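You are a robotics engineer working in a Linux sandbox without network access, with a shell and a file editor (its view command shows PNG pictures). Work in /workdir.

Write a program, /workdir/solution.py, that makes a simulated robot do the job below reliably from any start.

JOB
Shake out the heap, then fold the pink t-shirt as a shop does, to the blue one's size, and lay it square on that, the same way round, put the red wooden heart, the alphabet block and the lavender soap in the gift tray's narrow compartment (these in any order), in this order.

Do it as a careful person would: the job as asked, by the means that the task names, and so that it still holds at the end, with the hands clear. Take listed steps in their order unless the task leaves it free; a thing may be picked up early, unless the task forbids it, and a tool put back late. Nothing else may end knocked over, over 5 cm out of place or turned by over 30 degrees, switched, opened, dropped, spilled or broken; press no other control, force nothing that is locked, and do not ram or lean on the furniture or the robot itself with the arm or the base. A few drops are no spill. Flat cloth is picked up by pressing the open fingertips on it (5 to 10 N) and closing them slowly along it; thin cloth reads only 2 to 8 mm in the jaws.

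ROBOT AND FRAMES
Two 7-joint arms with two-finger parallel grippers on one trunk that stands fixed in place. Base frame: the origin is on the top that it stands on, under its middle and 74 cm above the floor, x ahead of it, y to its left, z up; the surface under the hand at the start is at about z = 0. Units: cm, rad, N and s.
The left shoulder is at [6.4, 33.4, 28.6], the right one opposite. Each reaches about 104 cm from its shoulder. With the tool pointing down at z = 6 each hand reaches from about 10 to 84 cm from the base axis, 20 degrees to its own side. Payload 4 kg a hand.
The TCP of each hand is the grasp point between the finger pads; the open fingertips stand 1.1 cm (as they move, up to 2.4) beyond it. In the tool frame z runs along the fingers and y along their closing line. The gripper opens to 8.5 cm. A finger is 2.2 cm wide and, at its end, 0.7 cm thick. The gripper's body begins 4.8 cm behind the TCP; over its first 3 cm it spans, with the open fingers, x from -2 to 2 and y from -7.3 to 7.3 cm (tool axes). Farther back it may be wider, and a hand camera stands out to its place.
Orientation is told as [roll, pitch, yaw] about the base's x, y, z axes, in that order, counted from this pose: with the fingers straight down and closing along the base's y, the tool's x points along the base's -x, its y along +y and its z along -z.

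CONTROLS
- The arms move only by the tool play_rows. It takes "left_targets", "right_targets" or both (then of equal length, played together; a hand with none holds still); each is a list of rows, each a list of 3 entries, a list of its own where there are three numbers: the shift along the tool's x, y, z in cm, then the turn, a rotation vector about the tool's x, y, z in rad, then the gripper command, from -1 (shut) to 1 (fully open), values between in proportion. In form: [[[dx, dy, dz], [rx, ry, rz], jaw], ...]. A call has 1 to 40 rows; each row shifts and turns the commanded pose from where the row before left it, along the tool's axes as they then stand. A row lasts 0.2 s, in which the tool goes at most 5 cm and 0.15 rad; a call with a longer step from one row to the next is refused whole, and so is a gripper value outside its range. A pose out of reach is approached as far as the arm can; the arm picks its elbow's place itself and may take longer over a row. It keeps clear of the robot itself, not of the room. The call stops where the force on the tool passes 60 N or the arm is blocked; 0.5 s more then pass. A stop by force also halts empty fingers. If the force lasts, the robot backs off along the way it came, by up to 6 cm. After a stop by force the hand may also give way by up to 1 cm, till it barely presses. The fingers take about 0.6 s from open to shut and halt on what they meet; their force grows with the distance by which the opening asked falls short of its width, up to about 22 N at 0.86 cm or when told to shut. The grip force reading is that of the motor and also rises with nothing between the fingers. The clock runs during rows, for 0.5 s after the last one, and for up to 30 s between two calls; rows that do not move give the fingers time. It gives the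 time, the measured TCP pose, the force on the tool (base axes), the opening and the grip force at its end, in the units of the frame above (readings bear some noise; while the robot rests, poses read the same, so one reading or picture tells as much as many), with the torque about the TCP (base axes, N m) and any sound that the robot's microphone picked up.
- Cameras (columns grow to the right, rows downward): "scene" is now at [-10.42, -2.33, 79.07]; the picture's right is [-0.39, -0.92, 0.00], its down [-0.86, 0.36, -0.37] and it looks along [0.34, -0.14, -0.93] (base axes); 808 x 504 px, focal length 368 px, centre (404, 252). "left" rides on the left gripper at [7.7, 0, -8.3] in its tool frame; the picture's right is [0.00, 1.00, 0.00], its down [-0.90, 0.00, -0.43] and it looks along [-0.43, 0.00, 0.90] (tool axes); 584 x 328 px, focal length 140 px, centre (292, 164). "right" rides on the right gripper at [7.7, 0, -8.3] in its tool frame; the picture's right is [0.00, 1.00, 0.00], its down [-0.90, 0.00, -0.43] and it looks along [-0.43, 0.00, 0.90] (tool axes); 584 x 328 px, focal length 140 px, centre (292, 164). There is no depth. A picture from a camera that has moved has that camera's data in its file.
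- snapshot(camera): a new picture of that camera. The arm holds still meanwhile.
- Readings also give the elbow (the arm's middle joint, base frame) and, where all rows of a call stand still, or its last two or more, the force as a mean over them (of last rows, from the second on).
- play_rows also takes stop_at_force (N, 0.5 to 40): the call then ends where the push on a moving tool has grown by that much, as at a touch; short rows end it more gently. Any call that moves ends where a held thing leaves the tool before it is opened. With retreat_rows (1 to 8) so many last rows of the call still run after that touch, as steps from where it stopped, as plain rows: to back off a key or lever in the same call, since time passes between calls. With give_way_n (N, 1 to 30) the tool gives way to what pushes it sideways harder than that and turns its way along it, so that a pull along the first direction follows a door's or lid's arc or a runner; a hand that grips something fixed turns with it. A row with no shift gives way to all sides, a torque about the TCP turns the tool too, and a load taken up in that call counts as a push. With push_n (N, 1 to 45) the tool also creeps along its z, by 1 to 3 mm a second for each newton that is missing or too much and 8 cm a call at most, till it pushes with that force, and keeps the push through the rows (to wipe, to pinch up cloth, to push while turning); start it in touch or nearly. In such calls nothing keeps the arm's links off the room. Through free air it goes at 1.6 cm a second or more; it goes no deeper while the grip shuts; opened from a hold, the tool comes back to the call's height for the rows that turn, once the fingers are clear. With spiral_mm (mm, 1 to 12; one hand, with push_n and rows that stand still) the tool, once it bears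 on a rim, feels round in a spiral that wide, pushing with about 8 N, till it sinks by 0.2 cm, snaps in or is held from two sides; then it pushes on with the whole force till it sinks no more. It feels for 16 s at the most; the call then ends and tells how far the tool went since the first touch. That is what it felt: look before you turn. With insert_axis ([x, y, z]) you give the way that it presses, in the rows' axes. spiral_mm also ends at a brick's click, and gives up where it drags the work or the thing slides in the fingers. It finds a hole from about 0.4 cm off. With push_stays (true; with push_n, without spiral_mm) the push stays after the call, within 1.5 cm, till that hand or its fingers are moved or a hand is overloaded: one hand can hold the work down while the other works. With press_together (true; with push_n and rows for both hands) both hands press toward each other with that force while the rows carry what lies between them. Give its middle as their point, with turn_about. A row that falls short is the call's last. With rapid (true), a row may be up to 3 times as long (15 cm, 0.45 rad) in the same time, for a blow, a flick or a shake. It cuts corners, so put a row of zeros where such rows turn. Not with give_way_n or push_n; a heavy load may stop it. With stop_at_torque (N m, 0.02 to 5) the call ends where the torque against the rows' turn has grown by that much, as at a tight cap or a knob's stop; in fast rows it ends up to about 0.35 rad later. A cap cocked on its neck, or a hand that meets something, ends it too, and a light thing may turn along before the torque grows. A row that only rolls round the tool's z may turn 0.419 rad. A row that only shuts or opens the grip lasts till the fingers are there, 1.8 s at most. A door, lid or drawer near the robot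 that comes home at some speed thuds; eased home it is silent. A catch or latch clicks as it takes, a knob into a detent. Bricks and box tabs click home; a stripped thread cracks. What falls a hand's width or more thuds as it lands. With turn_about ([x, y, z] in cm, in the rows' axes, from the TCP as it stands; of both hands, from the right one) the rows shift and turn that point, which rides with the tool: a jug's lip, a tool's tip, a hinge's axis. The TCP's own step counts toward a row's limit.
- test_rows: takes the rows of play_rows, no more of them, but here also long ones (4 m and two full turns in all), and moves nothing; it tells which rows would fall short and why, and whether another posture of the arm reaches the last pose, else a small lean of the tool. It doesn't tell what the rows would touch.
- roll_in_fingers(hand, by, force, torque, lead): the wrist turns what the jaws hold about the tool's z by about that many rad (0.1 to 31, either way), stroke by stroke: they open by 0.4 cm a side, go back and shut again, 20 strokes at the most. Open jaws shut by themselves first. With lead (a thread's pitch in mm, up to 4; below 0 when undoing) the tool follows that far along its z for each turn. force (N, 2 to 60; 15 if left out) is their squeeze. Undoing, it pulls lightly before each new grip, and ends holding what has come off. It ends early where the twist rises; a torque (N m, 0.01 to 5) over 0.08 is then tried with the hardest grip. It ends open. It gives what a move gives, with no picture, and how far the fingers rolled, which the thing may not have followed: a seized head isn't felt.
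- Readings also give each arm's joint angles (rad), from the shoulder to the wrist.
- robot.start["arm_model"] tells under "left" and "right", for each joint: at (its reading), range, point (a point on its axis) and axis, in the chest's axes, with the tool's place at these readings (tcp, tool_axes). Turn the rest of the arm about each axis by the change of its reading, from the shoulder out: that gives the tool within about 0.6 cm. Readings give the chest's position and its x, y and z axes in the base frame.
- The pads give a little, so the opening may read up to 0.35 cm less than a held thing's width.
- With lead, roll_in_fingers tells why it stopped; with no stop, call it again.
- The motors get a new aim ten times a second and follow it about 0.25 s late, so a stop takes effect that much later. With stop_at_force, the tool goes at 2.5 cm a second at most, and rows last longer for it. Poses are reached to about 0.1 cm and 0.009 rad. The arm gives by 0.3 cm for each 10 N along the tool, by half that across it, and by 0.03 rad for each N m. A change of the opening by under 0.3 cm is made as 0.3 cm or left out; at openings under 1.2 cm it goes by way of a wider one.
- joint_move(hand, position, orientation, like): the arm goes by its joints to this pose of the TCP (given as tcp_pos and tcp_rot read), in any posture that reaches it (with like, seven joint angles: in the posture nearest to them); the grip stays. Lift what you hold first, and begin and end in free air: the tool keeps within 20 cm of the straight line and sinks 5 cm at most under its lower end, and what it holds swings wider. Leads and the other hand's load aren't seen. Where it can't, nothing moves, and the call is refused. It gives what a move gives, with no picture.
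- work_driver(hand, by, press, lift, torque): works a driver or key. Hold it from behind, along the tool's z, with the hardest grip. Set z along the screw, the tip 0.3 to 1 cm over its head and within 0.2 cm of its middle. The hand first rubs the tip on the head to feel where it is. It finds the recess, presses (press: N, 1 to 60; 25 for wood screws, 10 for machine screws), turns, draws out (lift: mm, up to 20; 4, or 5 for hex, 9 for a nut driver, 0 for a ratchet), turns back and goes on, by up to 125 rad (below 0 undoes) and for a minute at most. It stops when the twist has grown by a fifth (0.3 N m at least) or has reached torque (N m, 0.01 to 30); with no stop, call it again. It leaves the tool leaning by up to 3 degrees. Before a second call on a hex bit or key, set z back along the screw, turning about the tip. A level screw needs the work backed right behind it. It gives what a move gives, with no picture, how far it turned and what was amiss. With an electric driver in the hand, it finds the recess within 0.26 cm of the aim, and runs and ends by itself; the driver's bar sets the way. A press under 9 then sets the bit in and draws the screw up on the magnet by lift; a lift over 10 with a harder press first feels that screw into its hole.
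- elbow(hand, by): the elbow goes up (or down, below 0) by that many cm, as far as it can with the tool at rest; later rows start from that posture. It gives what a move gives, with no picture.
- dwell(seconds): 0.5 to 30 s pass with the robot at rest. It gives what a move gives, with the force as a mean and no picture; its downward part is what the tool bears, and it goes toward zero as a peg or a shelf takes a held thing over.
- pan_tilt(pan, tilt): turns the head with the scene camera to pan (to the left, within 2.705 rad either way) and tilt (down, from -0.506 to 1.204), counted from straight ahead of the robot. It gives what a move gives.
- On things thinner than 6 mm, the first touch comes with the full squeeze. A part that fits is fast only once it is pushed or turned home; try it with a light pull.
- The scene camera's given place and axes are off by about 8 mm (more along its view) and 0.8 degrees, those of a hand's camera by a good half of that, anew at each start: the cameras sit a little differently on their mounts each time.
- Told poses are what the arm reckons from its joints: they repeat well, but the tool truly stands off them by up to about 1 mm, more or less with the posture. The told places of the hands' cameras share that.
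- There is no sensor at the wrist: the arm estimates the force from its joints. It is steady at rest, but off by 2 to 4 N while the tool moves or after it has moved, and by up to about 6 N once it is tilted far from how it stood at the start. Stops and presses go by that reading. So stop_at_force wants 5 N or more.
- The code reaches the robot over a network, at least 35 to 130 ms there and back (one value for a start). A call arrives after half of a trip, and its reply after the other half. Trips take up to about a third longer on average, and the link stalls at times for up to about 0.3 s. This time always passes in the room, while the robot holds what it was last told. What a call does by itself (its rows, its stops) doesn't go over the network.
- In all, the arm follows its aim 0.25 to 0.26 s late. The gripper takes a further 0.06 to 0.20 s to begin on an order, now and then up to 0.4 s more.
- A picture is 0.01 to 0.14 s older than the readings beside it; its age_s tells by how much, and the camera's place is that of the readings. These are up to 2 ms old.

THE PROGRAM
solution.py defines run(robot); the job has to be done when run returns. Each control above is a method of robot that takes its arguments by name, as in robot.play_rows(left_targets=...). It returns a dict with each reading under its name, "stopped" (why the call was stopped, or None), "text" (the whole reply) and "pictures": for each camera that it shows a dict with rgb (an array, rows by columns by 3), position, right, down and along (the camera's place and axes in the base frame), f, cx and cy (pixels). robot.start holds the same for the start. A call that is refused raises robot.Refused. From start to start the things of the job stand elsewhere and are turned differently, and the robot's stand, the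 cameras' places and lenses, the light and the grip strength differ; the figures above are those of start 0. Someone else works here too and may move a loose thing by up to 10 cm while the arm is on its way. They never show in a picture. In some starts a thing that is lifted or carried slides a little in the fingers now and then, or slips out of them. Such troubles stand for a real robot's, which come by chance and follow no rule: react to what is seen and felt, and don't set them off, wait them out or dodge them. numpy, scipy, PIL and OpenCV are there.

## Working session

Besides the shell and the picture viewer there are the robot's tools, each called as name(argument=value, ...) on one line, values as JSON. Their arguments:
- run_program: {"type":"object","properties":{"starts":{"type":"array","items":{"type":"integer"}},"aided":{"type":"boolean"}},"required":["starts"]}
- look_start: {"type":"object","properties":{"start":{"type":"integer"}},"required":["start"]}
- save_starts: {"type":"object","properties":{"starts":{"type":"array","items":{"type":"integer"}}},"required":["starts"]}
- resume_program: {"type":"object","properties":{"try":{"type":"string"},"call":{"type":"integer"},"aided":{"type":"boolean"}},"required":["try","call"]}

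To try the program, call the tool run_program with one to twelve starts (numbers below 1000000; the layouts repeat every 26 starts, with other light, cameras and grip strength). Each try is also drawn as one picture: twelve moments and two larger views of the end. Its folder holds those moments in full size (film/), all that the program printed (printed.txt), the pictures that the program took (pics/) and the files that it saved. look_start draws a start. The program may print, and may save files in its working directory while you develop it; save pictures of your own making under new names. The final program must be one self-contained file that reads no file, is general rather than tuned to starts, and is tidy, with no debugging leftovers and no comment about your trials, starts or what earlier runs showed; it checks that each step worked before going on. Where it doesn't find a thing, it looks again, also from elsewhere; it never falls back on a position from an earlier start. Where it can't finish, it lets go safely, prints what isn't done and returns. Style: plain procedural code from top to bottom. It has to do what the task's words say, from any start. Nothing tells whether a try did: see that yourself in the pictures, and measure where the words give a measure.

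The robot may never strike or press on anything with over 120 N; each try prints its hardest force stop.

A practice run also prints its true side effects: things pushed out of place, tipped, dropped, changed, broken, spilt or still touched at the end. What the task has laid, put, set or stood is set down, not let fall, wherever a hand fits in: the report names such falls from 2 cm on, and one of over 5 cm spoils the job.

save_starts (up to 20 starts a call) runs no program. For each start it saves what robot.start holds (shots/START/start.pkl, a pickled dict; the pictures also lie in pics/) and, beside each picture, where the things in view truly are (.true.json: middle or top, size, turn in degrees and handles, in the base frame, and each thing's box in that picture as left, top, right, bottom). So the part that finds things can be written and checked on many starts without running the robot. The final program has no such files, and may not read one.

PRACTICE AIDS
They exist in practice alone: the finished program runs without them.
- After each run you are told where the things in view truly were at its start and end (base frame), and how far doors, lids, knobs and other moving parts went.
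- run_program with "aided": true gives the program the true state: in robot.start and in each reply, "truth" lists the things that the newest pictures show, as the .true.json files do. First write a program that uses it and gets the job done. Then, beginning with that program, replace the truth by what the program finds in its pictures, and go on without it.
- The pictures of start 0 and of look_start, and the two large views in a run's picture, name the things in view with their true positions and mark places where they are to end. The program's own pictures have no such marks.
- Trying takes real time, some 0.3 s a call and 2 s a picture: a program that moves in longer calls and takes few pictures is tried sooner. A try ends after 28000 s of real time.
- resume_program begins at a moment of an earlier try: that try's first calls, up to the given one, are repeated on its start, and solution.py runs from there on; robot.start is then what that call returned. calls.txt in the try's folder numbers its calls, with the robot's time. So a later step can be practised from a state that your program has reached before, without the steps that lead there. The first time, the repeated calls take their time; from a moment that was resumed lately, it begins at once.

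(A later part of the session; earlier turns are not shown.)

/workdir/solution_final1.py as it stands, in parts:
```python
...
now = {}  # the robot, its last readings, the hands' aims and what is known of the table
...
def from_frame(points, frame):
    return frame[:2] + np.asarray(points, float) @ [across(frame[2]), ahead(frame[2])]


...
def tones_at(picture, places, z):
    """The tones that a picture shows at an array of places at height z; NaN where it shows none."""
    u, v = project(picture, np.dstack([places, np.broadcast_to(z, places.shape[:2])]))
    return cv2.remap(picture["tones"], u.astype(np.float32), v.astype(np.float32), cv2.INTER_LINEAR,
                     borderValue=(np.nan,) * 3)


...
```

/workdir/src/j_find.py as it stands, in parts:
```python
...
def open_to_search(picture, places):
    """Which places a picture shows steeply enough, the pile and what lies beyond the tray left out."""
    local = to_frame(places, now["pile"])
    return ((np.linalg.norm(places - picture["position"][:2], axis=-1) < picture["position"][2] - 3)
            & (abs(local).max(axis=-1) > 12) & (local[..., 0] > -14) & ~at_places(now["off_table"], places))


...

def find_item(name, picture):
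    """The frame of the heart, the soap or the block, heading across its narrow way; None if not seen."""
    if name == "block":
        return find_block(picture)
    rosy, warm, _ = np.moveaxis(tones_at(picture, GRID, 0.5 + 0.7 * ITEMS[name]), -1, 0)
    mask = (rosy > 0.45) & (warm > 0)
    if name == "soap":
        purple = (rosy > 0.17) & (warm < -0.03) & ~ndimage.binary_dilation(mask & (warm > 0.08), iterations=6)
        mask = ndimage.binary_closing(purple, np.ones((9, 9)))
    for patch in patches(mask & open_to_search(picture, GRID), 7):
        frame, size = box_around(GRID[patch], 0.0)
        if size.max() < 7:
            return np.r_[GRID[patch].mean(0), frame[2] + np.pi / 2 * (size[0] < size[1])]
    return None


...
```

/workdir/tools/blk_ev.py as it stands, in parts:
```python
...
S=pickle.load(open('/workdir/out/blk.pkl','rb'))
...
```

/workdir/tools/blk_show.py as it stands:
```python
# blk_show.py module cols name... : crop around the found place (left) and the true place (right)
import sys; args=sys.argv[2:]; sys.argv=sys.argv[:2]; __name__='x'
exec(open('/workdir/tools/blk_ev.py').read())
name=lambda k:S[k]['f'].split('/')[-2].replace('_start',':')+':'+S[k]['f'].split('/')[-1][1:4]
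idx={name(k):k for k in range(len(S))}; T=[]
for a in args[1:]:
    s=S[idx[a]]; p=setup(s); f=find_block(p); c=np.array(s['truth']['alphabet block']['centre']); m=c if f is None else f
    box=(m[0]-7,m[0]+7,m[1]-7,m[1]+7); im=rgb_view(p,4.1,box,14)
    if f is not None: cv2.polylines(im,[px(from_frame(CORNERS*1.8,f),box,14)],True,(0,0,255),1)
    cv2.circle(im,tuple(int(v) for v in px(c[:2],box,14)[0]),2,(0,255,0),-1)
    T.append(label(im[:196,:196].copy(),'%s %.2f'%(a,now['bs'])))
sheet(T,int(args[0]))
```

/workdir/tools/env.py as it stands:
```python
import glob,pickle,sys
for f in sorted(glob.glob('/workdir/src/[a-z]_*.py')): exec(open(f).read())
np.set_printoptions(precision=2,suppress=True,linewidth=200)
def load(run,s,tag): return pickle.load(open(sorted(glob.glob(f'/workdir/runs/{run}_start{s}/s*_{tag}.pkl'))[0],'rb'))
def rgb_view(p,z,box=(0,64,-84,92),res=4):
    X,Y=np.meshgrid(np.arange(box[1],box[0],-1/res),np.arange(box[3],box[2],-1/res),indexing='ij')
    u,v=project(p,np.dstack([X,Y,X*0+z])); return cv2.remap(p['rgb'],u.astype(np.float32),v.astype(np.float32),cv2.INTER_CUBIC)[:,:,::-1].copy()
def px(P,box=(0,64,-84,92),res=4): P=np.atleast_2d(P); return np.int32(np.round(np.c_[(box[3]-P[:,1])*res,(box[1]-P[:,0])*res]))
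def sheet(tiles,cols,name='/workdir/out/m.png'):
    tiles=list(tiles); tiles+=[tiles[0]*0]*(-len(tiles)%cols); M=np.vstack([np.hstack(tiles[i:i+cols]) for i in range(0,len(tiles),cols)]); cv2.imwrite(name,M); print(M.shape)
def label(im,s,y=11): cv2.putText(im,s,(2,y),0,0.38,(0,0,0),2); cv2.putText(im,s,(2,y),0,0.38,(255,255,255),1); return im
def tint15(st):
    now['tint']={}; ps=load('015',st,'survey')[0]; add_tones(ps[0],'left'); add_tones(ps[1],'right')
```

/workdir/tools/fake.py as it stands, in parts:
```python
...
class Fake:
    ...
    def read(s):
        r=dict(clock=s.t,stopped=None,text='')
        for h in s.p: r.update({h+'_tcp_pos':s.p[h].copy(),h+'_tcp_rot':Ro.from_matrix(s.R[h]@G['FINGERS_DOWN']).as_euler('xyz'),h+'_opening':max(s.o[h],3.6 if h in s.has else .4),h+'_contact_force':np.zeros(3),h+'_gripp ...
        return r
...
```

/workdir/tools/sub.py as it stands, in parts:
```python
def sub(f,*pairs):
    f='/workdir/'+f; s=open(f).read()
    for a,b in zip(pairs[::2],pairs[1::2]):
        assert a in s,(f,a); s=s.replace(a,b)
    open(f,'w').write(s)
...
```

```bash
cd /workdir; cat > tools/blk_a.py <<'E'
def find_block(picture):
    """A square face of wood with a thin dark line along every side and a blue letter in its middle."""
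    local = np.dstack(np.meshgrid(*[np.arange(-22, 22, 0.125)] * 2, indexing="ij"))
    best = float(os.environ.get('TH', 0.004)), None
    for heading in np.arange(0, np.pi / 2, 0.1):
        places = from_frame(local, np.r_[picture["position"][:2], heading])
        rosy, warm, light = np.moveaxis(np.nan_to_num(tones_at(picture, places, 4.1), nan=-2), -1, 0)
        wood = ((abs(rosy) < 0.25) & (warm > -0.35) & (light > -1.2)).astype(np.float32)
        letter = (cv2.blur(warm, (21, 21)) * 21 ** 2 - cv2.blur(warm, (15, 15)) * 15 ** 2) / (21 ** 2 - 15 ** 2) - cv2.blur(warm, (13, 13))
        sides = []
        for axis, size in enumerate(((19, 1), (1, 19))):
            tone = cv2.blur(light + warm, size)
            for sign in (-1, 1):
                # step down from the plain ring inside the line
                sides.append(np.roll(tone, sign * 9, axis) - np.minimum(np.roll(tone, sign * 12, axis), np.roll(tone, sign * 13, axis)))
        even = np.std([np.roll(cv2.blur(light, size), sign * 9, axis) for axis, size in enumerate(((19, 1), (1, 19))) for sign in (-1, 1)], axis=0)
        scores = (cv2.blur(wood, (21, 21)) > 0.85) * open_to_search(picture, places) * np.clip(np.min(sides, axis=0), 0, 0.2) * np.clip(letter, 0, 0.15) / (0.1 + 2 * even)
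        if scores.max() > best[0]:
            best = scores.max(), np.r_[places.reshape(-1, 2)[scores.argmax()], heading]
    now['bs'] = best[0]  #dbg
    return best[1]
import os
E
time python3 tools/blk_ev.py tools/blk_a.py
```

```text
visible 250 good 249 time 0.3242062841142927
good scores pct [0.01 0.02 0.04 0.05 0.1 ] err [0.2  0.35] yaw [ 3.7 31.2 43.8 44.7]
missed []
wrong [('037:114:382', 59.9, 0.006, 4.68), ('037:114:394', 59.6, 0.006, 3.29), ('037:117:349', 57.4, 0.01, 4.01), ('037:117:364', 53.8, 0.005, 3.2), ('037:118:553', 50.7, 0.005, 3.28), ('037:118:610', 21.9, 0.026, 2.27), ('037:122:400', 73.3, 0.012, 5.49), ('037:128:336', 59.0, 0.012, 4.29), ('037:129:375', 65.1, 0.011, 5.2), ('037:129:403', 10.4, 0.044, 1.13), ('042:131:249', 73.0, 0.01, 3.25), ('042:131:289', 15.1, 0.018, 1.27), ('042:132:247', 52.8, 0.005, 4.18), ('042:132:300', 51.8, 0.009, 3.8), ('042:134:219', 68.9, 0.004, 4.02), ('042:134:225', 69.4, 0.005, 4.14), ('042:134:237', 68.8, 0.005, 4.0), ('042:134:243', 69.9, 0.005, 5.14), ('042:135:415', 15.9, 0.02, 1.15), ('042:141:189', 69.4, 0.014, 4.5), ('042:141:207', 65.4, 0.007, 4.62), ('042:142:332', 73.1, 0.005, 3.98), ('042:146:243', 65.4, 0.004, 3.32), ('042:149:247', 59.9, 0.004, 4.64), ('042:149:265', 55.8, 0.013, 3.7), ('042:150:401', 70.7, 0.013, 5.26), ('042:150:419', 74.4, 0.011, 4.13), ('044:156:058', 60.7, 0.006, 3.17), ('044:158:049', 40.7, 0.013, 3.23), ('044:158:061', 42.1, 0.007, 2.97), ('044:158:089', 38.2, 0.006, 3.0), ('044:158:103', 43.9, 0.005, 2.98), ('044:158:107', 1.1, 0.012, 0.46), ('044:159:035', 48.6, 0.005, 2.9), ('044:159:049', 56.4, 0.008, 3.19), ('044:159:059', 48.7, 0.006, 2.9), ('044:159:089', 56.9, 0.008, 2.9), ('044:159:101', 48.6, 0.006, 2.89), ('044:159:113', 13.8, 0.04, 1.52), ('044:159:120', 14.8, 0.033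, 1.16), ('044:159:128', 48.6, 0.004, 2.89), ('044:159:140', 8.5, 0.028, 1.15), ('044:159:153', 48.6, 0.005, 2.9), ('044:159:165', 15.3, 0.044, 1.68), ('044:160:031', 48.9, 0.005, 3.03), ('044:160:035', 64.2, 0.015, 3.7), ('044:160:055', 48.8, 0.006, 3.03), ('044:160:059', 64.1, 0.013, 3.7), ('044:160:083', 64.7, 0.027, 3.72), ('044:160:101', 49.1, 0.005, 3.04), ('044:160:105', 64.8, 0.03, 3.73), ('044:160:125', 50.1, 0.005, 3.07), ('044:160:129', 65.8, 0.028, 3.77), ('044:160:139', 2.4, 0.012, 0.1), ('044:160:153', 50.1, 0.004, 3.1), ('044:160:159', 70.6, 0.007, 4.44), ('044:160:167', 50.2, 0.005, 3.1), ('044:160:171', 65.5, 0.02, 3.78), ('044:162:033', 63.2, 0.009, 2.2), ('044:162:035', 52.7, 0.004, 3.15), ('044:162:102', 85.0, 0.01, 3.21), ('044:162:104', 74.4, 0.005, 4.2), ('044:162:106', 4.9, 0.023, 0.83), ('044:162:128', 84.5, 0.008, 3.23), ('044:162:134', 23.7, 0.023, 1.58), ('044:162:140', 14.2, 0.005, 1.66), ('044:162:156', 4.5, 0.016, 1.12), ('044:165:037', 21.0, 0.005, 1.24), ('044:165:087', 75.9, 0.018, 5.74), ('044:165:089', 76.2, 0.007, 4.28), ('044:165:091', 76.9, 0.006, 4.54), ('044:165:107', 76.0, 0.011, 5.66), ('044:165:109', 98.6, 0.008, 4.26), ('044:165:111', 77.0, 0.007, 4.59), ('044:165:127', 75.9, 0.014, 5.73), ('044:165:129', 66.9, 0.007, 4.27), ('044:165:131', 77.0, 0.005, 4.54), ('044:165:147', 75.8, 0.012, 5.71), ('044:165:149', 99.9, 0.006, 4.28), ('044:165:151', 95.0, 0.006, 4.53), ('044:165:179', 14.0, 0.005, 1.34), ('044:165:183', 54.1, 0.004, 2.63), ('044:165:189', 15.3, 0.005, 1.6), ('044:165:195', 16.9, 0.007, 1.1), ('044:166:033', 57.8, 0.006, 2.37), ('044:166:035', 64.5, 0.005, 4.04), ('044:166:047', 50.6, 0.008, 4.09), ('044:166:059', 64.6, 0.005, 4.06), ('044:167:035', 53.7, 0.007, 2.95), ('044:167:037', 6.0, 0.022, 1.18), ('044:167:057',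 53.5, 0.006, 2.95), ('044:167:059', 6.3, 0.017, 1.18), ('044:167:079', 53.7, 0.006, 2.95), ('044:167:081', 6.0, 0.016, 1.17), ('044:167:101', 52.9, 0.007, 2.96), ('044:167:103', 6.2, 0.023, 1.17), ('044:167:123', 53.4, 0.008, 2.95), ('044:167:125', 6.3, 0.02, 1.17), ('044:167:145', 53.8, 0.006, 2.95), ('044:167:147', 6.1, 0.017, 1.18), ('044:167:169', 48.7, 0.008, 3.55), ('044:167:181', 52.5, 0.007, 2.94), ('044:167:183', 17.0, 0.016, 1.17), ('044:167:193', 50.7, 0.006, 3.83), ('044:167:203', 53.1, 0.006, 2.44), ('044:167:205', 53.5, 0.007, 2.95), ('044:167:207', 17.3, 0.012, 1.2), ('044:167:225', 27.2, 0.013, 1.48), ('044:172:031', 50.1, 0.005, 2.0), ('044:172:055', 50.1, 0.006, 2.0), ('044:172:087', 52.4, 0.006, 2.47), ('044:172:095', 52.5, 0.005, 2.12), ('044:182:109', 22.5, 0.011, 1.86)]
real	1m37.211s
user	2m53.719s
sys	0m16.313s
```

```bash
cd /workdir; cat > tools/blk_b.py <<'E'
def find_block(picture):
    """A square face of wood with a blue letter in its middle, a plain band around that and a dark line around the band."""
    local = np.dstack(np.meshgrid(*[np.arange(-22, 22, 0.125)] * 2, indexing="ij"))
    best = float(os.environ.get('TH', 0.01)), None
    for heading in np.arange(0, np.pi / 2, 0.1):
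        places = from_frame(local, np.r_[picture["position"][:2], heading])
        rosy, warm, light = np.moveaxis(np.nan_to_num(tones_at(picture, places, 4.1), nan=-2), -1, 0)
        wood = cv2.blur(np.float32((abs(rosy) < 0.25) & (warm > -0.35) & (light > -1.2)), (21, 21)) > 0.85
        tone, bands, lines, rough, blues = light + warm, [], [], [], []
        for axis, size in enumerate(((19, 1), (1, 19))):
            strip = cv2.blur(tone, size)
            for sign in (-1, 1):
                band = np.roll(strip, 9 * sign, axis)
                lines.append(band - np.minimum(np.roll(strip, 12 * sign, axis), np.roll(strip, 13 * sign, axis)))
                rough.append(np.roll(cv2.blur(abs(np.gradient(tone, axis=1 - axis)), size), 9 * sign, axis))
                blues.append(np.roll(cv2.blur(warm, size), 9 * sign, axis))
                bands.append(band)
        letter = np.mean(blues, axis=0) - cv2.blur(warm, (13, 13))
        line = np.maximum(np.min(lines, axis=0), 0)
        scores = wood * open_to_search(picture, places) * np.clip(letter - 0.02, 0, 0.1) * line / (0.03 + np.std(bands, axis=0) + 5 * np.mean(rough, axis=0))
        if scores.max() > best[0]:
            best = scores.max(), np.r_[places.reshape(-1, 2)[scores.argmax()], heading]
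    now['bs'] = best[0]  #dbg
    return best[1]
import os
E
time python3 tools/blk_ev.py tools/blk_b.py
```

```text
visible 250 good 250 time 0.29219273774020643
good scores pct [0.01 0.03 0.04 0.06 0.14] err [0.18 0.31] yaw [ 2.   8.3 25.  43.3]
missed [('044:172:107', 0.22)]
wrong [('037:118:610', 19.9, 0.026, 2.27), ('037:122:400', 74.0, 0.013, 5.49), ('037:129:403', 10.6, 0.04, 1.13), ('042:131:289', 10.4, 0.015, 1.27), ('042:135:387', 78.0, 0.015, 4.01), ('042:135:415', 4.5, 0.014, 1.15), ('042:141:207', 69.9, 0.022, 4.62), ('042:150:401', 70.9, 0.016, 5.26), ('044:158:107', 1.1, 0.013, 0.46), ('044:159:113', 16.2, 0.014, 1.52), ('044:159:120', 17.0, 0.028, 1.16), ('044:159:140', 8.5, 0.058, 1.15), ('044:159:165', 20.8, 0.02, 1.68), ('044:160:083', 64.8, 0.021, 3.72), ('044:160:105', 64.6, 0.032, 3.73), ('044:160:129', 65.7, 0.027, 3.77), ('044:160:171', 65.6, 0.012, 3.78), ('044:162:134', 26.1, 0.017, 1.58), ('044:165:087', 95.1, 0.024, 5.74), ('044:165:089', 96.0, 0.011, 4.28), ('044:165:091', 95.3, 0.021, 4.54), ('044:165:107', 95.0, 0.025, 5.66), ('044:165:109', 96.3, 0.01, 4.26), ('044:165:111', 95.1, 0.02, 4.59), ('044:165:127', 95.0, 0.024, 5.73), ('044:165:129', 96.4, 0.017, 4.27), ('044:165:131', 95.1, 0.014, 4.54), ('044:165:147', 94.8, 0.018, 5.71), ('044:165:149', 95.8, 0.019, 4.28), ('044:165:151', 95.0, 0.02, 4.53), ('044:167:037', 2.1, 0.019, 1.18), ('044:167:059', 2.1, 0.021, 1.18), ('044:167:081', 2.1, 0.018, 1.17), ('044:167:103', 2.1, 0.016, 1.17), ('044:167:125', 2.0, 0.017, 1.17), ('044:167:147', 2.1, 0.016, 1.18), ('044:167:183', 2.2, 0.019, 1.17), ('044:172:087', 50.7, 0.013, 2.47)]
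real	1m26.995s
user	2m37.326s
sys	0m13.870s
```

```bash
cd /workdir; python3 - <<'E'
import pickle
R=pickle.load(open('/workdir/out/blk_res.pkl','rb')); S=pickle.load(open('/workdir/out/blk.pkl','rb'))
name=lambda k:S[k]['f'].split('/')[-2].replace('_start',':')+':'+S[k]['f'].split('/')[-1][1:4]
g=[r for r in R if r[2] is not None and r[2]<1]
a=[name(r[0]) for r in sorted(g,key=lambda r:r[4])[:14]]+[name(r[0]) for r in sorted(g,key=lambda r:-abs(r[3]))[:7]]
open('/workdir/out/names','w').write(' '.join(a))
E
python3 tools/blk_show.py tools/blk_b.py 7 037:118:610 037:129:403 042:131:289 042:135:415 042:141:207 044:159:120 044:159:140 044:159:165 044:160:105 044:162:134 044:165:107 044:167:037 044:172:107 044:158:107 $(cat out/names)
```

```text
(980, 1372, 3)
```

View /workdir/out/m.png

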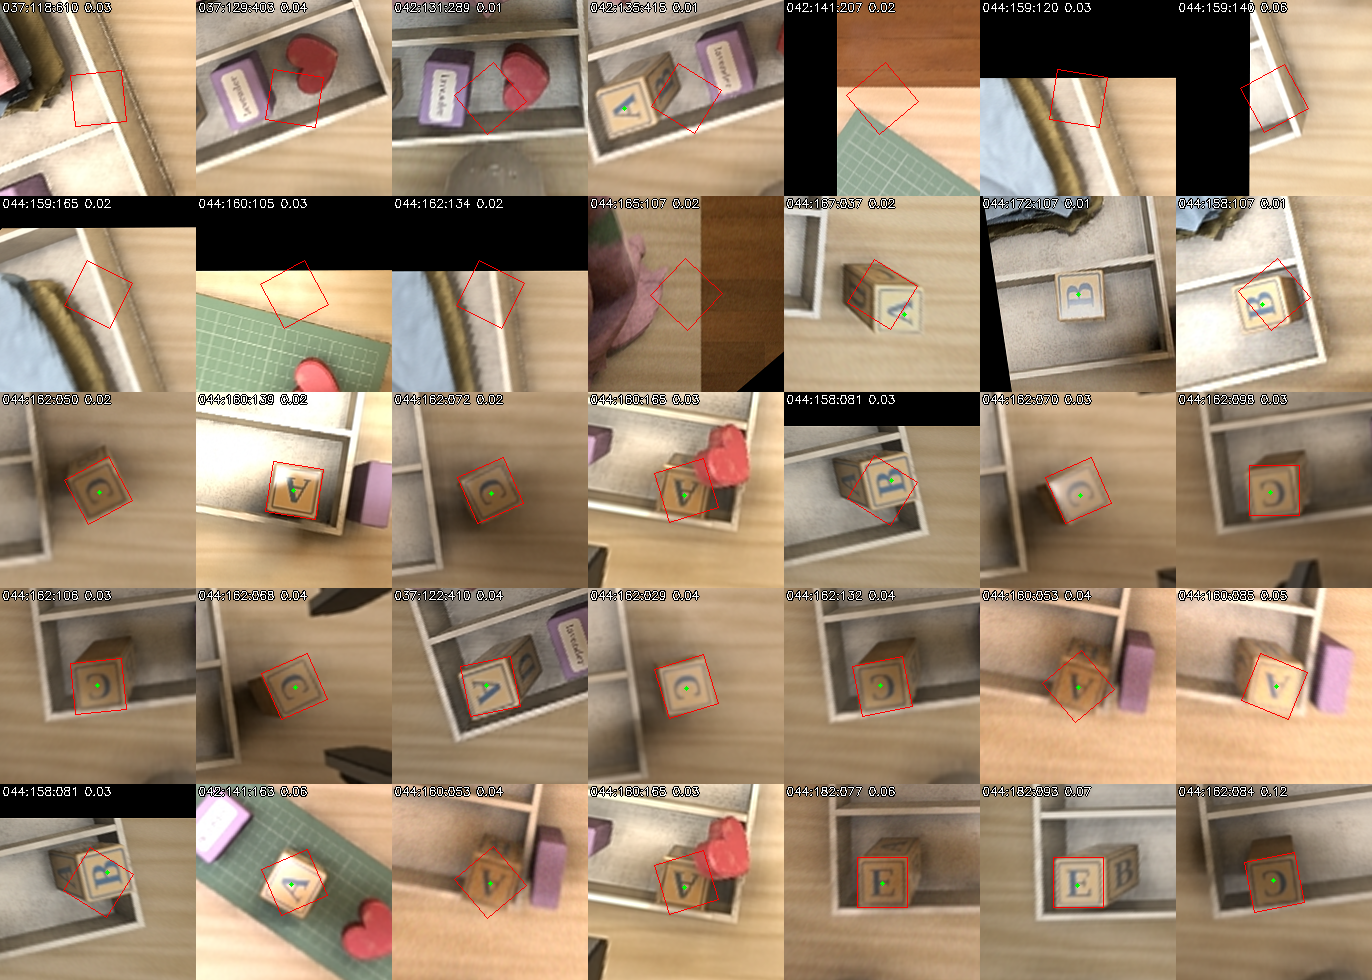

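```bash
cd /workdir; cat > tools/blk_c.py <<'E'
def find_block(picture):
    """A square face of wood: the strokes of a blue letter, a plain band around them and a dark line around that."""
    local = np.dstack(np.meshgrid(*[np.arange(-22, 22, 0.125)] * 2, indexing="ij"))
    best = float(os.environ.get('TH', 0.01)), None
    for heading in np.arange(0, np.pi / 2, 0.1):
        places = from_frame(local, np.r_[picture["position"][:2], heading])
        rosy, warm, light = np.moveaxis(np.nan_to_num(tones_at(picture, places, 4.1), nan=-2), -1, 0)
        wood = cv2.blur(np.float32((abs(rosy) < 0.25) & (warm > -0.35) & (light > -1.2)), (27, 27)) > 0.9
        tone, lines, rough = light + warm, [], 0
        for axis, size in enumerate(((9, 1), (1, 9))):
            strip, slope = cv2.blur(tone, size), cv2.blur(abs(np.gradient(tone, axis=1 - axis)), size)
            for out, half in itertools.product((-1, 1), (-5, 5)):
                band, line, edge = (np.roll(strip, (out * cells, half), (axis, 1 - axis)) for cells in (9, 12, 13))
                lines.append(band - np.minimum(line, edge))
                rough += np.roll(slope, (out * 9, half), (axis, 1 - axis)) / 8
        blue = cv2.blur(warm, (21, 21)) - cv2.blur(warm, (13, 13))
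        strokes = cv2.blur(cv2.morphologyEx(tone, cv2.MORPH_BLACKHAT, np.ones((7, 7))), (13, 13))
        line = np.maximum(np.sort(lines, axis=0)[:3].mean(axis=0), 0)
        scores = wood * open_to_search(picture, places) * np.clip(blue / 0.04, 0, 1) * strokes * line / (0.01 + rough) ** 2 / 100
        if scores.max() > best[0]:
            best = scores.max(), np.r_[places.reshape(-1, 2)[scores.argmax()], heading]
    now['bs'] = best[0]  #dbg
    return best[1]
import os
E
time python3 tools/blk_ev.py tools/blk_c.py
```

```text
visible 250 good 250 time 0.38645309096974884
good scores pct [0.05 0.17 0.21 0.29 0.75] err [0.16 0.29] yaw [ 2.   4.3 20.3 25. ]
missed [('044:172:107', 0.22)]
wrong [('037:129:403', 16.1, 0.02, 1.13), ('044:158:081', 1.2, 0.019, 0.89), ('044:159:120', 17.0, 0.011, 1.16), ('044:162:156', 1.1, 0.032, 1.12)]
real	1m55.038s
user	3m22.430s
sys	0m23.390s
```

```bash
cd /workdir; python3 - <<'E'
exec(open('/workdir/tools/sub.py').read())
s=open('src/j_find.py').read()
a=s.index('def find_block'); b=s.index('def find_item')
new='''def find_block(picture):
    """A square face of wood: the strokes of a blue letter, a plain band around them and a dark line around that."""
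    local = np.dstack(np.meshgrid(*[np.arange(-22, 22, 0.125)] * 2, indexing="ij"))
    best = 4.0, None
    for heading in np.arange(0, np.pi / 2, 0.1):
        places = from_frame(local, np.r_[picture["position"][:2], heading])
        rosy, warm, light = np.moveaxis(np.nan_to_num(tones_at(picture, places, 4.1), nan=-2), -1, 0)
        wood = cv2.blur(np.float32((abs(rosy) < 0.25) & (warm > -0.35) & (light > -1.2)), (27, 27)) > 0.9
        tone, lines, rough = light + warm, [], 0.01
        for axis, size in enumerate(((9, 1), (1, 9))):
            strip, slope = cv2.blur(tone, size), cv2.blur(abs(np.gradient(tone, axis=1 - axis)), size)
            for out, half in itertools.product((-1, 1), (-5, 5)):
                band, line, edge = (np.roll(strip, (out * cells, half), (axis, 1 - axis)) for cells in (9, 12, 13))
                lines.append(band - np.minimum(line, edge))
                rough += np.roll(slope, (out * 9, half), (axis, 1 - axis)) / 8
        blue = np.clip((cv2.blur(warm, (21, 21)) - cv2.blur(warm, (13, 13))) / 0.04, 0, 1)
        strokes = cv2.blur(cv2.morphologyEx(tone, cv2.MORPH_BLACKHAT, np.ones((7, 7))), (13, 13))
        faintest = np.sort(lines, axis=0)[:3].mean(axis=0)
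        scores = open_to_search(picture, places) * wood * blue * strokes * faintest / rough ** 2
        if scores.max() > best[0]:
            best = scores.max(), np.r_[places.reshape(-1, 2)[scores.argmax()], heading]
    now['bs'] = best[0]  #dbg
    return best[1]


'''
open('src/j_find.py','w').write(s[:a]+new+s[b:])
E
python3 tools/blk_ev.py; python3 tools/final.py; wc solution.py
```

```text
visible 250 good 250 time 0.4179133425070784
good scores pct [ 5.28 17.21 21.45 28.69 75.37] err [0.16 0.29] yaw [ 2.   4.3 20.3 25. ]
missed [('044:158:081', 0.89), ('044:172:107', 0.22)]
wrong []
unused top set()
undefined set()
1577 lines
 1576  9814 75637 solution.py
```

```bash
cd /workdir; cat src/e_grip.py src/f_shape.py src/g_spread.py
```

```text
# ---------------------------------------------------------------- taking hold of cloth and letting go

def edge_seen(side, edge, outward):
    """The cloth's edge as the hand over it sees it."""
    steps = np.arange(-3.0, 3.0, 0.1)
    places = edge + steps[:, None, None] * outward + np.linspace(-0.9, 0.9, 7)[:, None] * across(bearing(outward))
    rosy, warm, light = np.moveaxis(tones_at(look(side), places, 0.6), -1, 0)
    pink = ((rosy > 0.17) & (warm < rosy + 0.15) & (light > -1.5)).mean(axis=1) > 0.4  # also in the hand's shadow
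    if not pink.any():
        raise Trouble("the cloth's edge is not where it was")
    return edge if pink[-1] else edge + outward * steps[pink].max()


def press_and_shut(outwards):
    """Press the fingertips down and shut the jaws so that the finger on the cloth stays where it is."""
    rows = {}
    for side, outward in outwards.items():
        shift = (measured_pose(side)[1].T @ np.r_[-outward, 0] * PINCH_OPENING / 8).tolist()
        still = [0, 0, 0]
        rows[side + "_targets"] = ([[still, still, jaw(PINCH_OPENING)]] * 2
                                   + [[shift, still, jaw(PINCH_OPENING * k / 4)] for k in (3, 2, 1, 0)]
                                   + [[still, still, -1]])
    call("play_rows", push_n=7, **rows)
    for side in outwards:
        now["aim"][side][[0, 1, 2, 6]] = *fingertips(side), 0


def pinch_middle(edge, outward, bite):
    """Where the open jaws go to pinch an edge: farther in where a finger would come down on a thing."""
    for depth in np.arange(bite, bite + 7, 0.25):
        middle = edge + outward * (PINCH_OPENING / 2 - depth)
        if at_places(now["room"], middle + np.outer([-1, 1], outward) * (PINCH_OPENING / 2 + 0.3)).min() > 2.2:
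            return middle
    raise Trouble("there is no room for a pinch")


def pinch(aims, outwards, bite=2.5):
    """Pinch the cloth's edge at each hand's aim, and lift it a little."""
    waiting = list(aims)
    for depth in (bite, bite + 0.8):
        goals = {side: to(pinch_middle(aims[side][:2], outwards[side], depth), 8,
                          aims[side][3], aims[side][4:6], PINCH_OPENING) for side in waiting}
        if depth == bite:
            travel(goals, 8)
        else:
            move({side: [to(opening=PINCH_OPENING, rows=3), rise(side, 8), goals[side]] for side in waiting})
        edges = {side: edge_seen(side, aims[side][:2], outwards[side]) for side in waiting}
        move({side: [to(pinch_middle(edges[side], outwards[side], depth), 4.5), to(z=0.2, rows=2)]
              for side in waiting})
        if max(fingertips(side)[2] for side in waiting) > 2.4:
            raise Trouble("a thing is in the way of a pinch")
        press_and_shut({side: outwards[side] for side in waiting})
        move({side: [to(z=now["aim"][side][2] + 1.4, rows=2)] for side in waiting}, may_stop=True)
        waiting = [side for side in waiting if not holds(side, 0.19)]
        hands('pinched tilt %s' % np.array([measured_pose(s)[1][2, 1] * np.sign(measured_pose(s)[1][:2, 1] @ outwards[s]) * 100 for s in aims]))  #dbg
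        if not waiting:
            return
    let_go({side: -outwards[side] for side in aims})
    raise Trouble("a pinch took no cloth")


def let_go(ways, opening=1.8):
    """Open a little and sweep on along each hand's way, which unrolls the pinched edge; then rise."""
    paths = {}
    for side, way in ways.items():
        place, z = now["aim"][side][:2], now["aim"][side][2]
        paths[side] = [to(opening=opening, rows=3), to(place + 2.1 * way, z + 0.3, rows=3),
                       to(place + 3.5 * way, z + 1.4, rows=2), to(z=z + 8)]
    move(paths)


def shake(sides, stroke=(0, 0, -13)):
    paths = {}
    for side in sides:
        start = now["aim"][side][:3]
        paths[side] = [to(place[:2], place[2]) for place in [start + stroke, start + stroke, start, start] * 2]
    move(paths, step=14, rapid=True)


def pair_now():
    """Middle and span of the two hands, and the heading that has the left one on its left."""
    left, right = now["aim"]["left"][:2], now["aim"]["right"][:2]
    return (left + right) / 2, np.linalg.norm(left - right), wrap(bearing(left - right) - np.pi / 2)


def pair_places(middle, span, heading):
    return {side: middle - sign * span / 2 * across(heading) for side, sign in SIDE.items()}


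def carry_pair(middle, z, heading):
    """Lift what both hands hold and bring it, turning with it, over a place."""
    start, span, first = pair_now()
    yaws = {side: now["aim"][side][3] for side in SIDE}
    paths = {side: [rise(side, 13)] for side in SIDE}
    for share, height in zip(np.linspace(0, 1, 5), [0.7, 0.95, 1, 1, 1]):
        places = pair_places(start + share * (middle - start), span - 1, first + share * (heading - first))
        for side in SIDE:
            paths[side].append(to(places[side], z * height, yaws[side] + share * (heading - first), (0, 0)))
    move(paths)


def stretch(widest):
    """Draw the hands apart till the cloth between them is taut; gives their span."""
    middle, span, heading = pair_now()

    def set_span(width):
        move({side: [to(place)] for side, place in pair_places(middle, width, heading).items()})
        return (reading("left", "contact_force") - reading("right", "contact_force"))[:2] @ across(heading)

    span += 0.6
    slack, pull = set_span(span), 0
    while span < widest and pull < 6:
        span += 1.2
        pull = set_span(span) - slack
    set_span(span - 0.8)
    log('span', span, pull)  #dbg
    if not all(map(holds, SIDE)):
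        raise Trouble("the cloth slipped from a hand")
    return span
# ---------------------------------------------------------------- the pink shirt's shape

HALF_SHIRT = np.array([(12.8, 0), (12.8, 18.3), (16.2, 17.5), (20.3, 24.2), (11, 29.8), (5, 32.7), (2.5, 32.1)])
SHIRT = np.vstack([HALF_SHIRT, HALF_SHIRT[::-1] * [-1, 1]])
PRINT = np.array([0, 20.5])
HEM, BODY = 8.5, 14.0  # how far up the sides a fit goes; the body's also takes in the neck
CLEAN_HEM = 0.56       # the most by which the fit of a hem that lies flat misses
CLEAN_CORNER = 2.1     # the most that is missing at its corners
BACK_SEAM = 30.2, 0.075  # the collar's level from the hem and its curve, when the shirt lies face down
FRONT_SEAM = 5.6, -0.15  # its level from the near edge and its curve, when the shirt lies on the pile


def pink_patch(picture, z=0.7):
    found = patches(is_pink(tones_at(picture, GRID, z)), 40)
    return found[0] if found else None


def search_shirt():
    """Where the pink shirt lies, seen from high up with both hands and then from nearer."""
    for x, y in ((44, 30), (34, 18), (34, 48)):
        travel({side: to([x, y * sign], 38, np.pi, (0, 0), OPEN) for side, sign in SIDE.items()}, 20)
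        found = [GRID[patch] for patch in (pink_patch(look(side), 3.0) for side in SIDE) if patch is not None]
        if found:
            return max(found, key=len).mean(0)
    raise Trouble("the pink shirt is not in sight")


def look_down(middle, z=30.0, height=0.7):
    """The shirt from straight above: its patch of a top view, and that view."""
    for _ in range(4):
        picture = hover(middle, z)
        patch = pink_patch(picture, height)
        seen = search_shirt() if patch is None else GRID[patch].mean(0)
        if patch is not None and np.linalg.norm(seen - middle) < 7:
            now["shirt"] = seen
            os.rename("s%03d_hover.pkl" % now['n'], "s%03d_down.pkl" % now['n'])  #dbg
            return patch, tones_at(picture, GRID, height)
        middle = seen
    raise Trouble("the pink shirt is not where it was seen")


def fit(patch, part):
    """The frame in which a part of the flat shirt's outline matches a patch best, and by how much it misses."""
    points = np.dstack(np.meshgrid(np.arange(-15.75, 16, 1.5), np.arange(-2, 36, 1.5))).reshape(-1, 2)
    wanted = np.array([-cv2.pointPolygonTest(SHIRT.astype(np.float32), tuple(point), True) for point in points])
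    used = (abs(wanted) < 2.4) & ((points[:, 1] < part) | (abs(points[:, 0]) < 9) & (part == BODY))
    centre = points[used].mean(0)
    points, wanted, outside = points[used] - centre, wanted[used], np.clip(distance_from(patch), -3, 3)
    middle, heading = GRID[patch].mean(0), 0.0
    for reach, shifts, swing, turns in ((15, 21, np.pi, 49), (1.5, 7, 0.15, 11), (0.5, 5, 0.03, 5)):
        middles = middle + np.dstack(np.meshgrid(*[np.linspace(-reach, reach, shifts)] * 2)).reshape(-1, 2)
        best = None
        for turn in heading + np.linspace(-swing, swing, turns):
            misses = at_places(outside, middles[:, None] + from_frame(points, np.array([0, 0, turn]))) - wanted
            errors = np.sqrt((misses ** 2).mean(1))
            if best is None or errors.min() < best[0]:
                best = errors.min(), middles[errors.argmin()], turn
        error, middle, heading = best
    return np.r_[from_frame(-centre, np.r_[middle, heading]), wrap(heading)], error


def shows_print(patch, tones, frame):
    near = np.linalg.norm(GRID - from_frame(PRINT, frame), axis=-1) < 8
    return (near & ndimage.binary_erosion(patch, iterations=4) & ~is_pink(tones)).sum() * CELL ** 2 > 5


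def roughness(patch, tones, middle):
    """How strongly creases show in a middle part of the cloth."""
    light = np.nan_to_num(tones[..., 2])
    creases = abs(ndimage.gaussian_filter(light, 0.3 / CELL) - ndimage.gaussian_filter(light, 1.0 / CELL))
    middle = middle & ndimage.binary_erosion(patch, iterations=8)
    return 100 * np.percentile(creases[middle], 97) if middle.any() else 99.0


def collar_seam(patch, tones, frame, level, curve):
    """The middle of the collar's seam, a dark arc near a level of a frame, and how dark it is."""
    light = ndimage.gaussian_filter(np.nan_to_num(tones[..., 2]), 0.7)
    lines = np.clip(ndimage.grey_closing(light, size=6) - light, 0, 0.2) * ndimage.binary_erosion(patch)
    xs = np.linspace(-4.4, 4.4, 15)
    shifts = itertools.product(np.linspace(-4.5, 4.5, 37), np.linspace(-2.5, 2.5, 21), np.linspace(-0.12, 0.12, 5))
    arcs = np.array([np.c_[x + xs, level + y + slope * xs + curve * xs ** 2] for x, y, slope in shifts])
    darkness = at_places(lines, from_frame(arcs, frame)).mean(axis=1)
    return arcs[darkness.argmax(), len(xs) // 2], darkness.max()


def corner_missing(points, frame):
    """By how much the worse corner of the hem is tucked under."""
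    x, y = to_frame(points, frame).T
    return HALF_SHIRT[0, 0] - min((x - y).max(), (-x - y).max())


def reach_of(points, axis, sign, at):
    """How far points reach along an axis, one way, where the other coordinate has a given value."""
    line = points[abs(points[:, 1 - axis] - at) < 0.6, axis]
    if not len(line):
        raise Trouble("the cloth has no edge where one should be")
    return sign * (sign * line).max()


def tip_of(points, start):
    """The point of the cloth farthest from a place, and the way it points."""
    distances = np.linalg.norm(points - start, axis=1)
    tip = points[distances > distances.max() - 0.4].mean(0)
    tip = points[np.linalg.norm(points - tip, axis=1).argmin()]
    return tip, unit(tip - points[np.linalg.norm(points - tip, axis=1) < 5].mean(0))


def outline_of(patch):
    return max(cv2.findContours(patch.astype(np.uint8), cv2.RETR_EXTERNAL, cv2.CHAIN_APPROX_NONE)[0], key=len)


def hem_between(corner, other, points):
    """The frame of a hem with these two corners, heading into the cloth."""
    middle, up = (corner + other) / 2, across(bearing(other - corner))
    return np.r_[middle, bearing(up * np.sign(up @ (points.mean(0) - middle)))]


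def hem_by_length(patch):
    """The hem's frame, where the outline has a straight edge of about its length between two corners; else None."""
    cells = cv2.approxPolyDP(outline_of(patch), 1.6 / CELL, True)[:, 0]
    corners = GRID[cells[:, 1], cells[:, 0]]
    edges = np.roll(corners, -1, axis=0) - corners
    turns = wrap(bearing(edges.T) - np.roll(bearing(edges.T), 1))
    turns *= np.sign(turns.sum())
    bluntest = np.minimum(turns, np.roll(turns, -1)) * (abs(np.linalg.norm(edges, axis=1) - 24.5) < 3.3)
    k = bluntest.argmax()
    return hem_between(corners[k], corners[k] + edges[k], GRID[patch]) if bluntest[k] > 0.9 else None


def armpit(patch):
    """The depth and the bottom of the deepest dent in a patch's outline, and its two ends, the nearer first."""
    outline = outline_of(patch)
    dents = cv2.convexityDefects(outline, np.sort(cv2.convexHull(outline, returnPoints=False), axis=0))
    if dents is None:
        raise Trouble("the cloth has no outline")
    *marks, depth = dents[dents[:, 0, 3].argmax(), 0]
    *ends, pit = GRID[outline[marks, 0, 1], outline[marks, 0, 0]]
    return depth / 256 * CELL, pit, sorted(ends, key=lambda end: np.linalg.norm(end - pit))


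def hem_below_armpit(patch):
    """The hem's frame, where a side seam runs from an armpit to a hem of about the right width; else None."""
    depth, pit, (_, corner) = armpit(patch)
    points, down = GRID[patch], unit(corner - pit)
    inward = across(bearing(down)) * np.sign((points.mean(0) - pit) @ across(bearing(down)))
    other = points[(points @ (down + inward)).argmax()]
    if depth < 2.8 or np.linalg.norm(corner - pit) < 13 or not 20 < np.linalg.norm(other - corner) < 28:
        return None
    return hem_between(corner, other, points)


def sleeves_by_armpit(patch):
    """The tips of both sleeves, where the shirt lies folded from one sleeve to the far hem corner; else None."""
    depth, pit, ends = armpit(patch)
    points = GRID[patch]
    far = tip_of(points, pit)
    if depth < 2.8 or min(np.linalg.norm(far[0] - end) for end in ends) < 28:
        return None
    sleeve = min(ends, key=lambda end: at_places(distance_from(patch), np.linspace(end, far[0], 9)).mean())
    return far, tip_of(points[np.linalg.norm(points - sleeve, axis=1) < 6], pit + 0.2 * (far[0] - pit))
# ---------------------------------------------------------------- shaking the shirt out

HEM_END, COLLAR_END = -1, 1
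HUNG_BY_CORNERS = np.array([(-19, 3), (19, 3), (13, -23), (-13, -23)], float)
HELD_AT = {HEM_END: 2.0, COLLAR_END: 27.7}  # how far up the shirt the hands hold it
SHOULDER_GRIP = 11.0
FOLD_PINCHES = [(sign * x, y) for sign in (-1, 1) for x, y in ((22, 23), (17, 23), (14.5, 2))]


def grab(points):
    """Take a fistful of the cloth near its middle, clear of other things; gives the hand that has it."""
    badness = np.linalg.norm(points - points.mean(0), axis=1) - 3 * np.clip(at_places(now["room"], points), 0, 7)
    place = points[badness.argmin()]
    side = nearer_hand(place)
    step_aside(OTHER[side], place)
    move({side: [rise(side, 16), to(place, 16, np.pi, (0, 0), OPEN), to(z=2.6)]})
    move({side: [to(opening=0, rows=4), to(z=now["aim"][side][2] + 4)]}, may_stop=True)
    if not holds(side):
        move({side: [to(opening=PINCH_OPENING, rows=4)]})
        lower(side)
        press_and_shut({side: np.zeros(2)})
        move({side: [to(z=now["aim"][side][2] + 4)]}, may_stop=True)
    hands('grabbed')  #dbg
    if not holds(side):
        raise Trouble("the hand took no cloth")
    return side


def hanging_length(side):
    """How far the cloth hangs down from a hand, as the other hand sees it; a mere wad is hidden from there."""
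    picture, tip = look(OTHER[side]), fingertips(side)
    level, drop = np.meshgrid(np.arange(-16, 16, CELL), np.arange(0, 43, CELL))
    places = tip[:2] + level[..., None] * across(bearing(tip - picture["position"]))
    found = patches(is_pink(tones_at(picture, places, tip[2] - drop)), 30)
    return np.clip(drop[found[0]].max() - 1, 14, 40) if found else 14


def lay_as_rope(side):
    """Shake what one hand holds and lay it down in a line, the lowest point first; gives the line's frame."""
    step_aside(OTHER[side], now["middle"], now["aim"][side], z=38)
    move({side: [to(z=30, lean=(0, 0)), to(z=43), to(now["middle"], 45, np.pi)]})
    shake([side])
    if hanging_length(side) < 24:
        shake([side], (0, -12 * SIDE[side], -4))
        shake([side])
    length = hanging_length(side)
    outline = np.array([(-7, -6), (7, -6), (7, length - 6), (3, length + 2), (-3, length + 2), (-7, length - 6)])
    frame, _ = free_place(outline, around(SIDE[side] * 0.8, 0.8), [(-4, 0), (4, 0), (-4, 4), (4, 4)])
    move({side: [to(from_frame([0, -7], frame), length + 2), to(from_frame([0, length - 1], frame), 6)]})
    if not holds(side):
        raise Trouble("the cloth slipped from the hand")
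    now["shirt"] = from_frame([0, length / 2], frame)
    log('rope', side, frame, 'hang', length)  #dbg
    return frame


def shake_heap():
    """Take the heap, shake it and lay it down beside the tray."""
    now["middle"] = np.array([36.0, np.clip(tray_edge() - 15, -12, 12)])
    map_table(board_margin=6)
    side = grab(GRID[look_down(now["shirt"], height=3.0)[0]])
    let_go({side: ahead(lay_as_rope(side)[2])}, PINCH_OPENING)


def look_beside(side, place):
    """The cloth around a place, seen by a free hand while the other still holds it."""
    y = SIDE[side] * max(SIDE[side] * place[1], SIDE[side] * now["aim"][OTHER[side]][1] + 16)
    move({side: [rise(side, 14), to([max(place[0] - 3, nearest_x(side, y, 35), 20), y], 30, np.pi, (0, 0), OPEN)]})
    picture = look(side)
    keep('rope', {k: v for k, v in picture.items() if k != 'tones'}, side)  #dbg
    patch = pink_patch(picture)
    if patch is None:
        raise Trouble("the laid cloth is not in sight")
    return patch


def pinch_tips(tips):
    """Pinch a tip of the cloth with each hand: along the way it points, or askew where that suits the arm better."""
    aims, ways = {}, {}
    for side, (tip, outward) in tips.items():
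        closings = bearing(outward) + np.array([0, -0.4, 0.4, -0.8, 0.8])
        number, plan, _ = easiest([{side: [aim_at(tip, 1, closing)]} for closing in closings], 0.04)
        aims[side], ways[side] = plan[side][0], ahead(closings[number])
    pinch(aims, ways, bite=2.3)


def pinch_a_corner(points):
    """Pinch a tip of the cloth, each round another of three: held by the same two, it would keep its twists."""
    first = tip_of(points, points.mean(0))
    second = tip_of(points, first[0])
    sideways = across(bearing(second[0] - first[0]))
    third = tip_of(points, points.mean(0) - 100 * sideways * np.sign(sideways @ (points.mean(0) - first[0])))
    tip, outward = (first, third, second)[now["rounds"] % 3]
    side = "left" if tip[1] > points[:, 1].mean() else "right"
    step_aside(OTHER[side], tip)
    pinch_tips({side: (tip, outward)})
    return side


def spread_between_hands():
    """Lift two held corners over a free place and draw them apart; gives that place and their span."""
    place, _ = min((free_place(HUNG_BY_CORNERS, around(way, 0.7), [(-13, -24), (0, -24), (13, -24)])
                    for way in (np.pi, 0)), key=lambda found: found[1])
    carry_pair(from_frame([0, -11], place), 38, wrap(place[2], np.pi))
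    return place, stretch(42)


def lay_down(frame, length):
    """Shake what both hands hold and lay it out, so that the held edge ends in the middle of a frame."""
    shake(SIDE)
    move({side: [to(place - ahead(frame[2]) * back * (length + 3), 0.8 + up * length)
                 for back, up in ((1, 1.03), (0.72, 0.82), (0.48, 0.53), (0.22, 0.2), (0, 0))]
          for side, place in pair_places(frame[:2], *pair_now()[1:]).items()})
    now["shirt"] = from_frame([0, -length / 2], frame)
    let_go({side: ahead(frame[2]) for side in SIDE})


def lay_by_corners(side):
    """Pass the shirt from hand to hand, each taking its lowest point, till two far corners are held; lay it out."""
    now.update(guesses=0, rounds=now["rounds"] + 1)
    for _ in range(6):
        frame, other = lay_as_rope(side), OTHER[side]
        held = now["aim"][side][:2].copy()
        tip, outward = tip_of(GRID[look_beside(other, now["shirt"])], held + 10 * ahead(frame[2]))
        both = np.linalg.norm(tip - held) > 26
        if not both:
            let_go({side: ahead(frame[2])}, PINCH_OPENING)
            step_aside(side, tip)
        pinch_tips({other: (tip, outward)})
        if both:
            place, span = spread_between_hands()
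            if span > 33:
                return lay_down(place, 23)
            move({side: [to(opening=PINCH_OPENING, rows=4), to(z=43)]})
        side = other
    raise Trouble("no two far corners of the shirt came to hand")


def lay_by_sleeves(tips):
    pinch_tips(dict(zip(SIDE, sorted(tips, key=lambda tip: -tip[0][1]))))
    lay_down(spread_between_hands()[0], 25)


def ways_to_carry(grips, outward, frame, orders):
    """Plans for pinching two places of an edge and bringing them, spread, to a frame.

    With order 1 the first place ends on the frame's left. Each plan comes with the hands' heading."""
    plans, span = [], np.linalg.norm(grips[0] - grips[1])
    for order, (left, right) in itertools.product(orders, ((0, 1), (1, 0))):
        first = wrap(bearing(grips[left] - grips[right]) - np.pi / 2)
        last = wrap(frame[2] + (0 if (left == 0) == (order == 1) else np.pi))
        if max(abs(first), abs(last)) < 2.0:
            plan = {}
            for side, grip in (("left", grips[left]), ("right", grips[right])):
                closing = bearing(outward) + last - first
                plan[side] = [aim_at(grip, 1, bearing(outward))] + [
                    aim_at(pair_places(from_frame([0, back], frame), span, last)[side], z, closing)
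                    for back, z in ((-30, 30), (0, 1))]
            plans.append((plan, last, frame))
    return plans


def plan_lay(points, frame, end, face):
    """How to lay the shirt by its hem or its shoulders: the hands' aims, their last heading and the held edge's goal.

    It goes face down to the work place if its face (1 down, -1 up, 0 not known) and the arms allow that;
    else it goes sideways, whence they do."""
    local, outward = to_frame(points, frame), end * ahead(frame[2])
    sides = [sign * SHOULDER_GRIP if end == COLLAR_END else reach_of(local, 0, sign, 2.0) - sign * 1.8
             for sign in (-1, 1)]
    grips = from_frame([(x, reach_of(local, 1, end, x)) for x in sides], frame)
    home = np.r_[from_frame([0, HELD_AT[end]], now["place"]), now["place"][2] + np.pi * (end == HEM_END)]
    plans = ways_to_carry(grips, outward, home, [face * end] if face else [])
    if not plans or easiest([plan for plan, _, _ in plans])[2] > 1.3:
        outline, to_pinch = end * (SHIRT - [0, HELD_AT[end]]), CORNERS * [11, 16.5] - [0, 13.5]
        found = [free_place(outline, around(way * np.pi / 2, 0.25), to_pinch) for way in (1, -1)]
        plans = [plan for goal, cost in found if cost < min(cost for _, cost in found) + 0.1
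                 for plan in ways_to_carry(grips, outward, goal, (1, -1))]
    number, aims, effort = easiest([plan for plan, _, _ in plans])
    now['lg'] = ('home' if plans[number][2] is home else 'side', 'strain', effort, 'tilt', jaw_tilt(aims))  #dbg
    return aims, *plans[number][1:]


def lay_by_end(points, frame, ends, face):
    """Take the shirt by the first of some ends that level jaws can pinch, shake it and lay it out.

    By any but the first it goes sideways, so that the first comes within easy reach."""
    for end in ends:
        aims, heading, goal = plan_lay(points, frame, end, face * (end == ends[0]))
        if jaw_tilt(aims) < 0.09:
            break
    log('lay_by_end', end, 'face', face, goal, 'heading', heading, *now['lg'])  #dbg
    now["end"], length = end, (end * (HELD_AT[end] - SHIRT[:, 1])).max()
    pinch({side: aims[side][0] for side in SIDE}, {side: end * ahead(frame[2]) for side in SIDE})
    carry_pair(from_frame([0, -length / 2], goal), length + 13, heading)
    stretch(37)
    lay_down(goal, length)


def lies_ready(patch, tones, frame, miss):
    """Whether the shirt lies smooth and square at the work place, with no sleeve or corner tucked in."""
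    leeway, local = np.clip((now["lays"] - 4) / 6, 0, 1), to_frame(GRID[patch], frame)
    sleeves, neck = local[abs(local[:, 1] - 23) < 4, 0], collar_seam(patch, tones, frame, *BACK_SEAM)[0]
    rough = roughness(patch, tones, within(np.r_[from_frame([0, 14.5], frame), frame[2]], [19, 22]))
    log('ready? miss', miss, 'rough', rough, 'sleeves', sleeves.min(), sleeves.max(), 'corner', corner_missing(GRID[patch], frame), 'neck', neck, 'leeway', leeway)  #dbg
    return (miss < 0.62 + 0.3 * leeway and rough < 3.9 + leeway and abs(neck[0]) < 2.4 + leeway
            and corner_missing(GRID[patch], frame) < CLEAN_CORNER + leeway
            and min(-sleeves.min(), sleeves.max()) > 14.8 - leeway and abs(wrap(frame[2] - now["place"][2])) < 0.35
            and np.linalg.norm(from_frame(PRINT, frame) - from_frame(PRINT, now["place"])) < 7)


def open_up(patch, face):
    """Lay a shirt that is not yet open by two neighbouring corners, if its outline shows them; else look for such."""
    points, (hem, hem_miss) = GRID[patch], fit(patch, HEM)
    now.update(guesses=now["guesses"] + 1, repeats=0)
    if now["guesses"] <= 3 and len(points) * CELL ** 2 > 380:
        hem, sleeves = hem if hem_miss < CLEAN_HEM else hem_below_armpit(patch), sleeves_by_armpit(patch)
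        log('GUESS', 'clean' if hem_miss < CLEAN_HEM else 'pit' if hem is not None else 'sleeves' if sleeves else 'edge' if hem_by_length(patch) is not None else 'none', now['rounds'])  #dbg
        if hem is None and sleeves is None:
            hem = hem_by_length(patch)
        if hem is not None:
            return lay_by_end(points, hem, [HEM_END], face)
        if sleeves is not None:
            return lay_by_sleeves(sleeves)
    lay_by_corners(pinch_a_corner(points))


def spread_out():
    """Shake the shirt and lay it out, again and again, till it lies ready; gives its frame and its points."""
    while clock() < now["deadline"]:
        patch, tones = look_down(now["shirt"])
        points, (body, body_miss), hem_miss = GRID[patch], fit(patch, BODY), fit(patch, HEM)[1]
        area, face = len(points) * CELL ** 2, -1 if shows_print(patch, tones, body) else 1
        log('STATE area %d body %.2f hem %.2f face %d' % (area, body_miss, hem_miss, face), body, score())  #dbg
        lies_open = area > 720 and body_miss < 1.0 or area > 800 and body_miss < 1.25
        clean = hem_miss < CLEAN_HEM and corner_missing(points, body) < CLEAN_CORNER + 0.4
        if now["failures"] >= 2 or at_places(now["room"], points.mean(0)) < 0:
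            lay_by_corners(grab(points))
        elif lies_open and (clean or now["repeats"] < 2):
            now.update(lays=now["lays"] + 1, guesses=0, rounds=0, repeats=0 if clean else now["repeats"] + 1)
            if face == 1 and lies_ready(patch, tones, body, body_miss):
                return body, points
            lay_by_end(points, body, [-now["end"], now["end"]] if clean else [COLLAR_END], face)
        else:
            open_up(patch, face if area > 720 and body_miss < 1.5 else 0)
        now["failures"] = 0
    raise Trouble("time ran out before the shirt lay flat")
```

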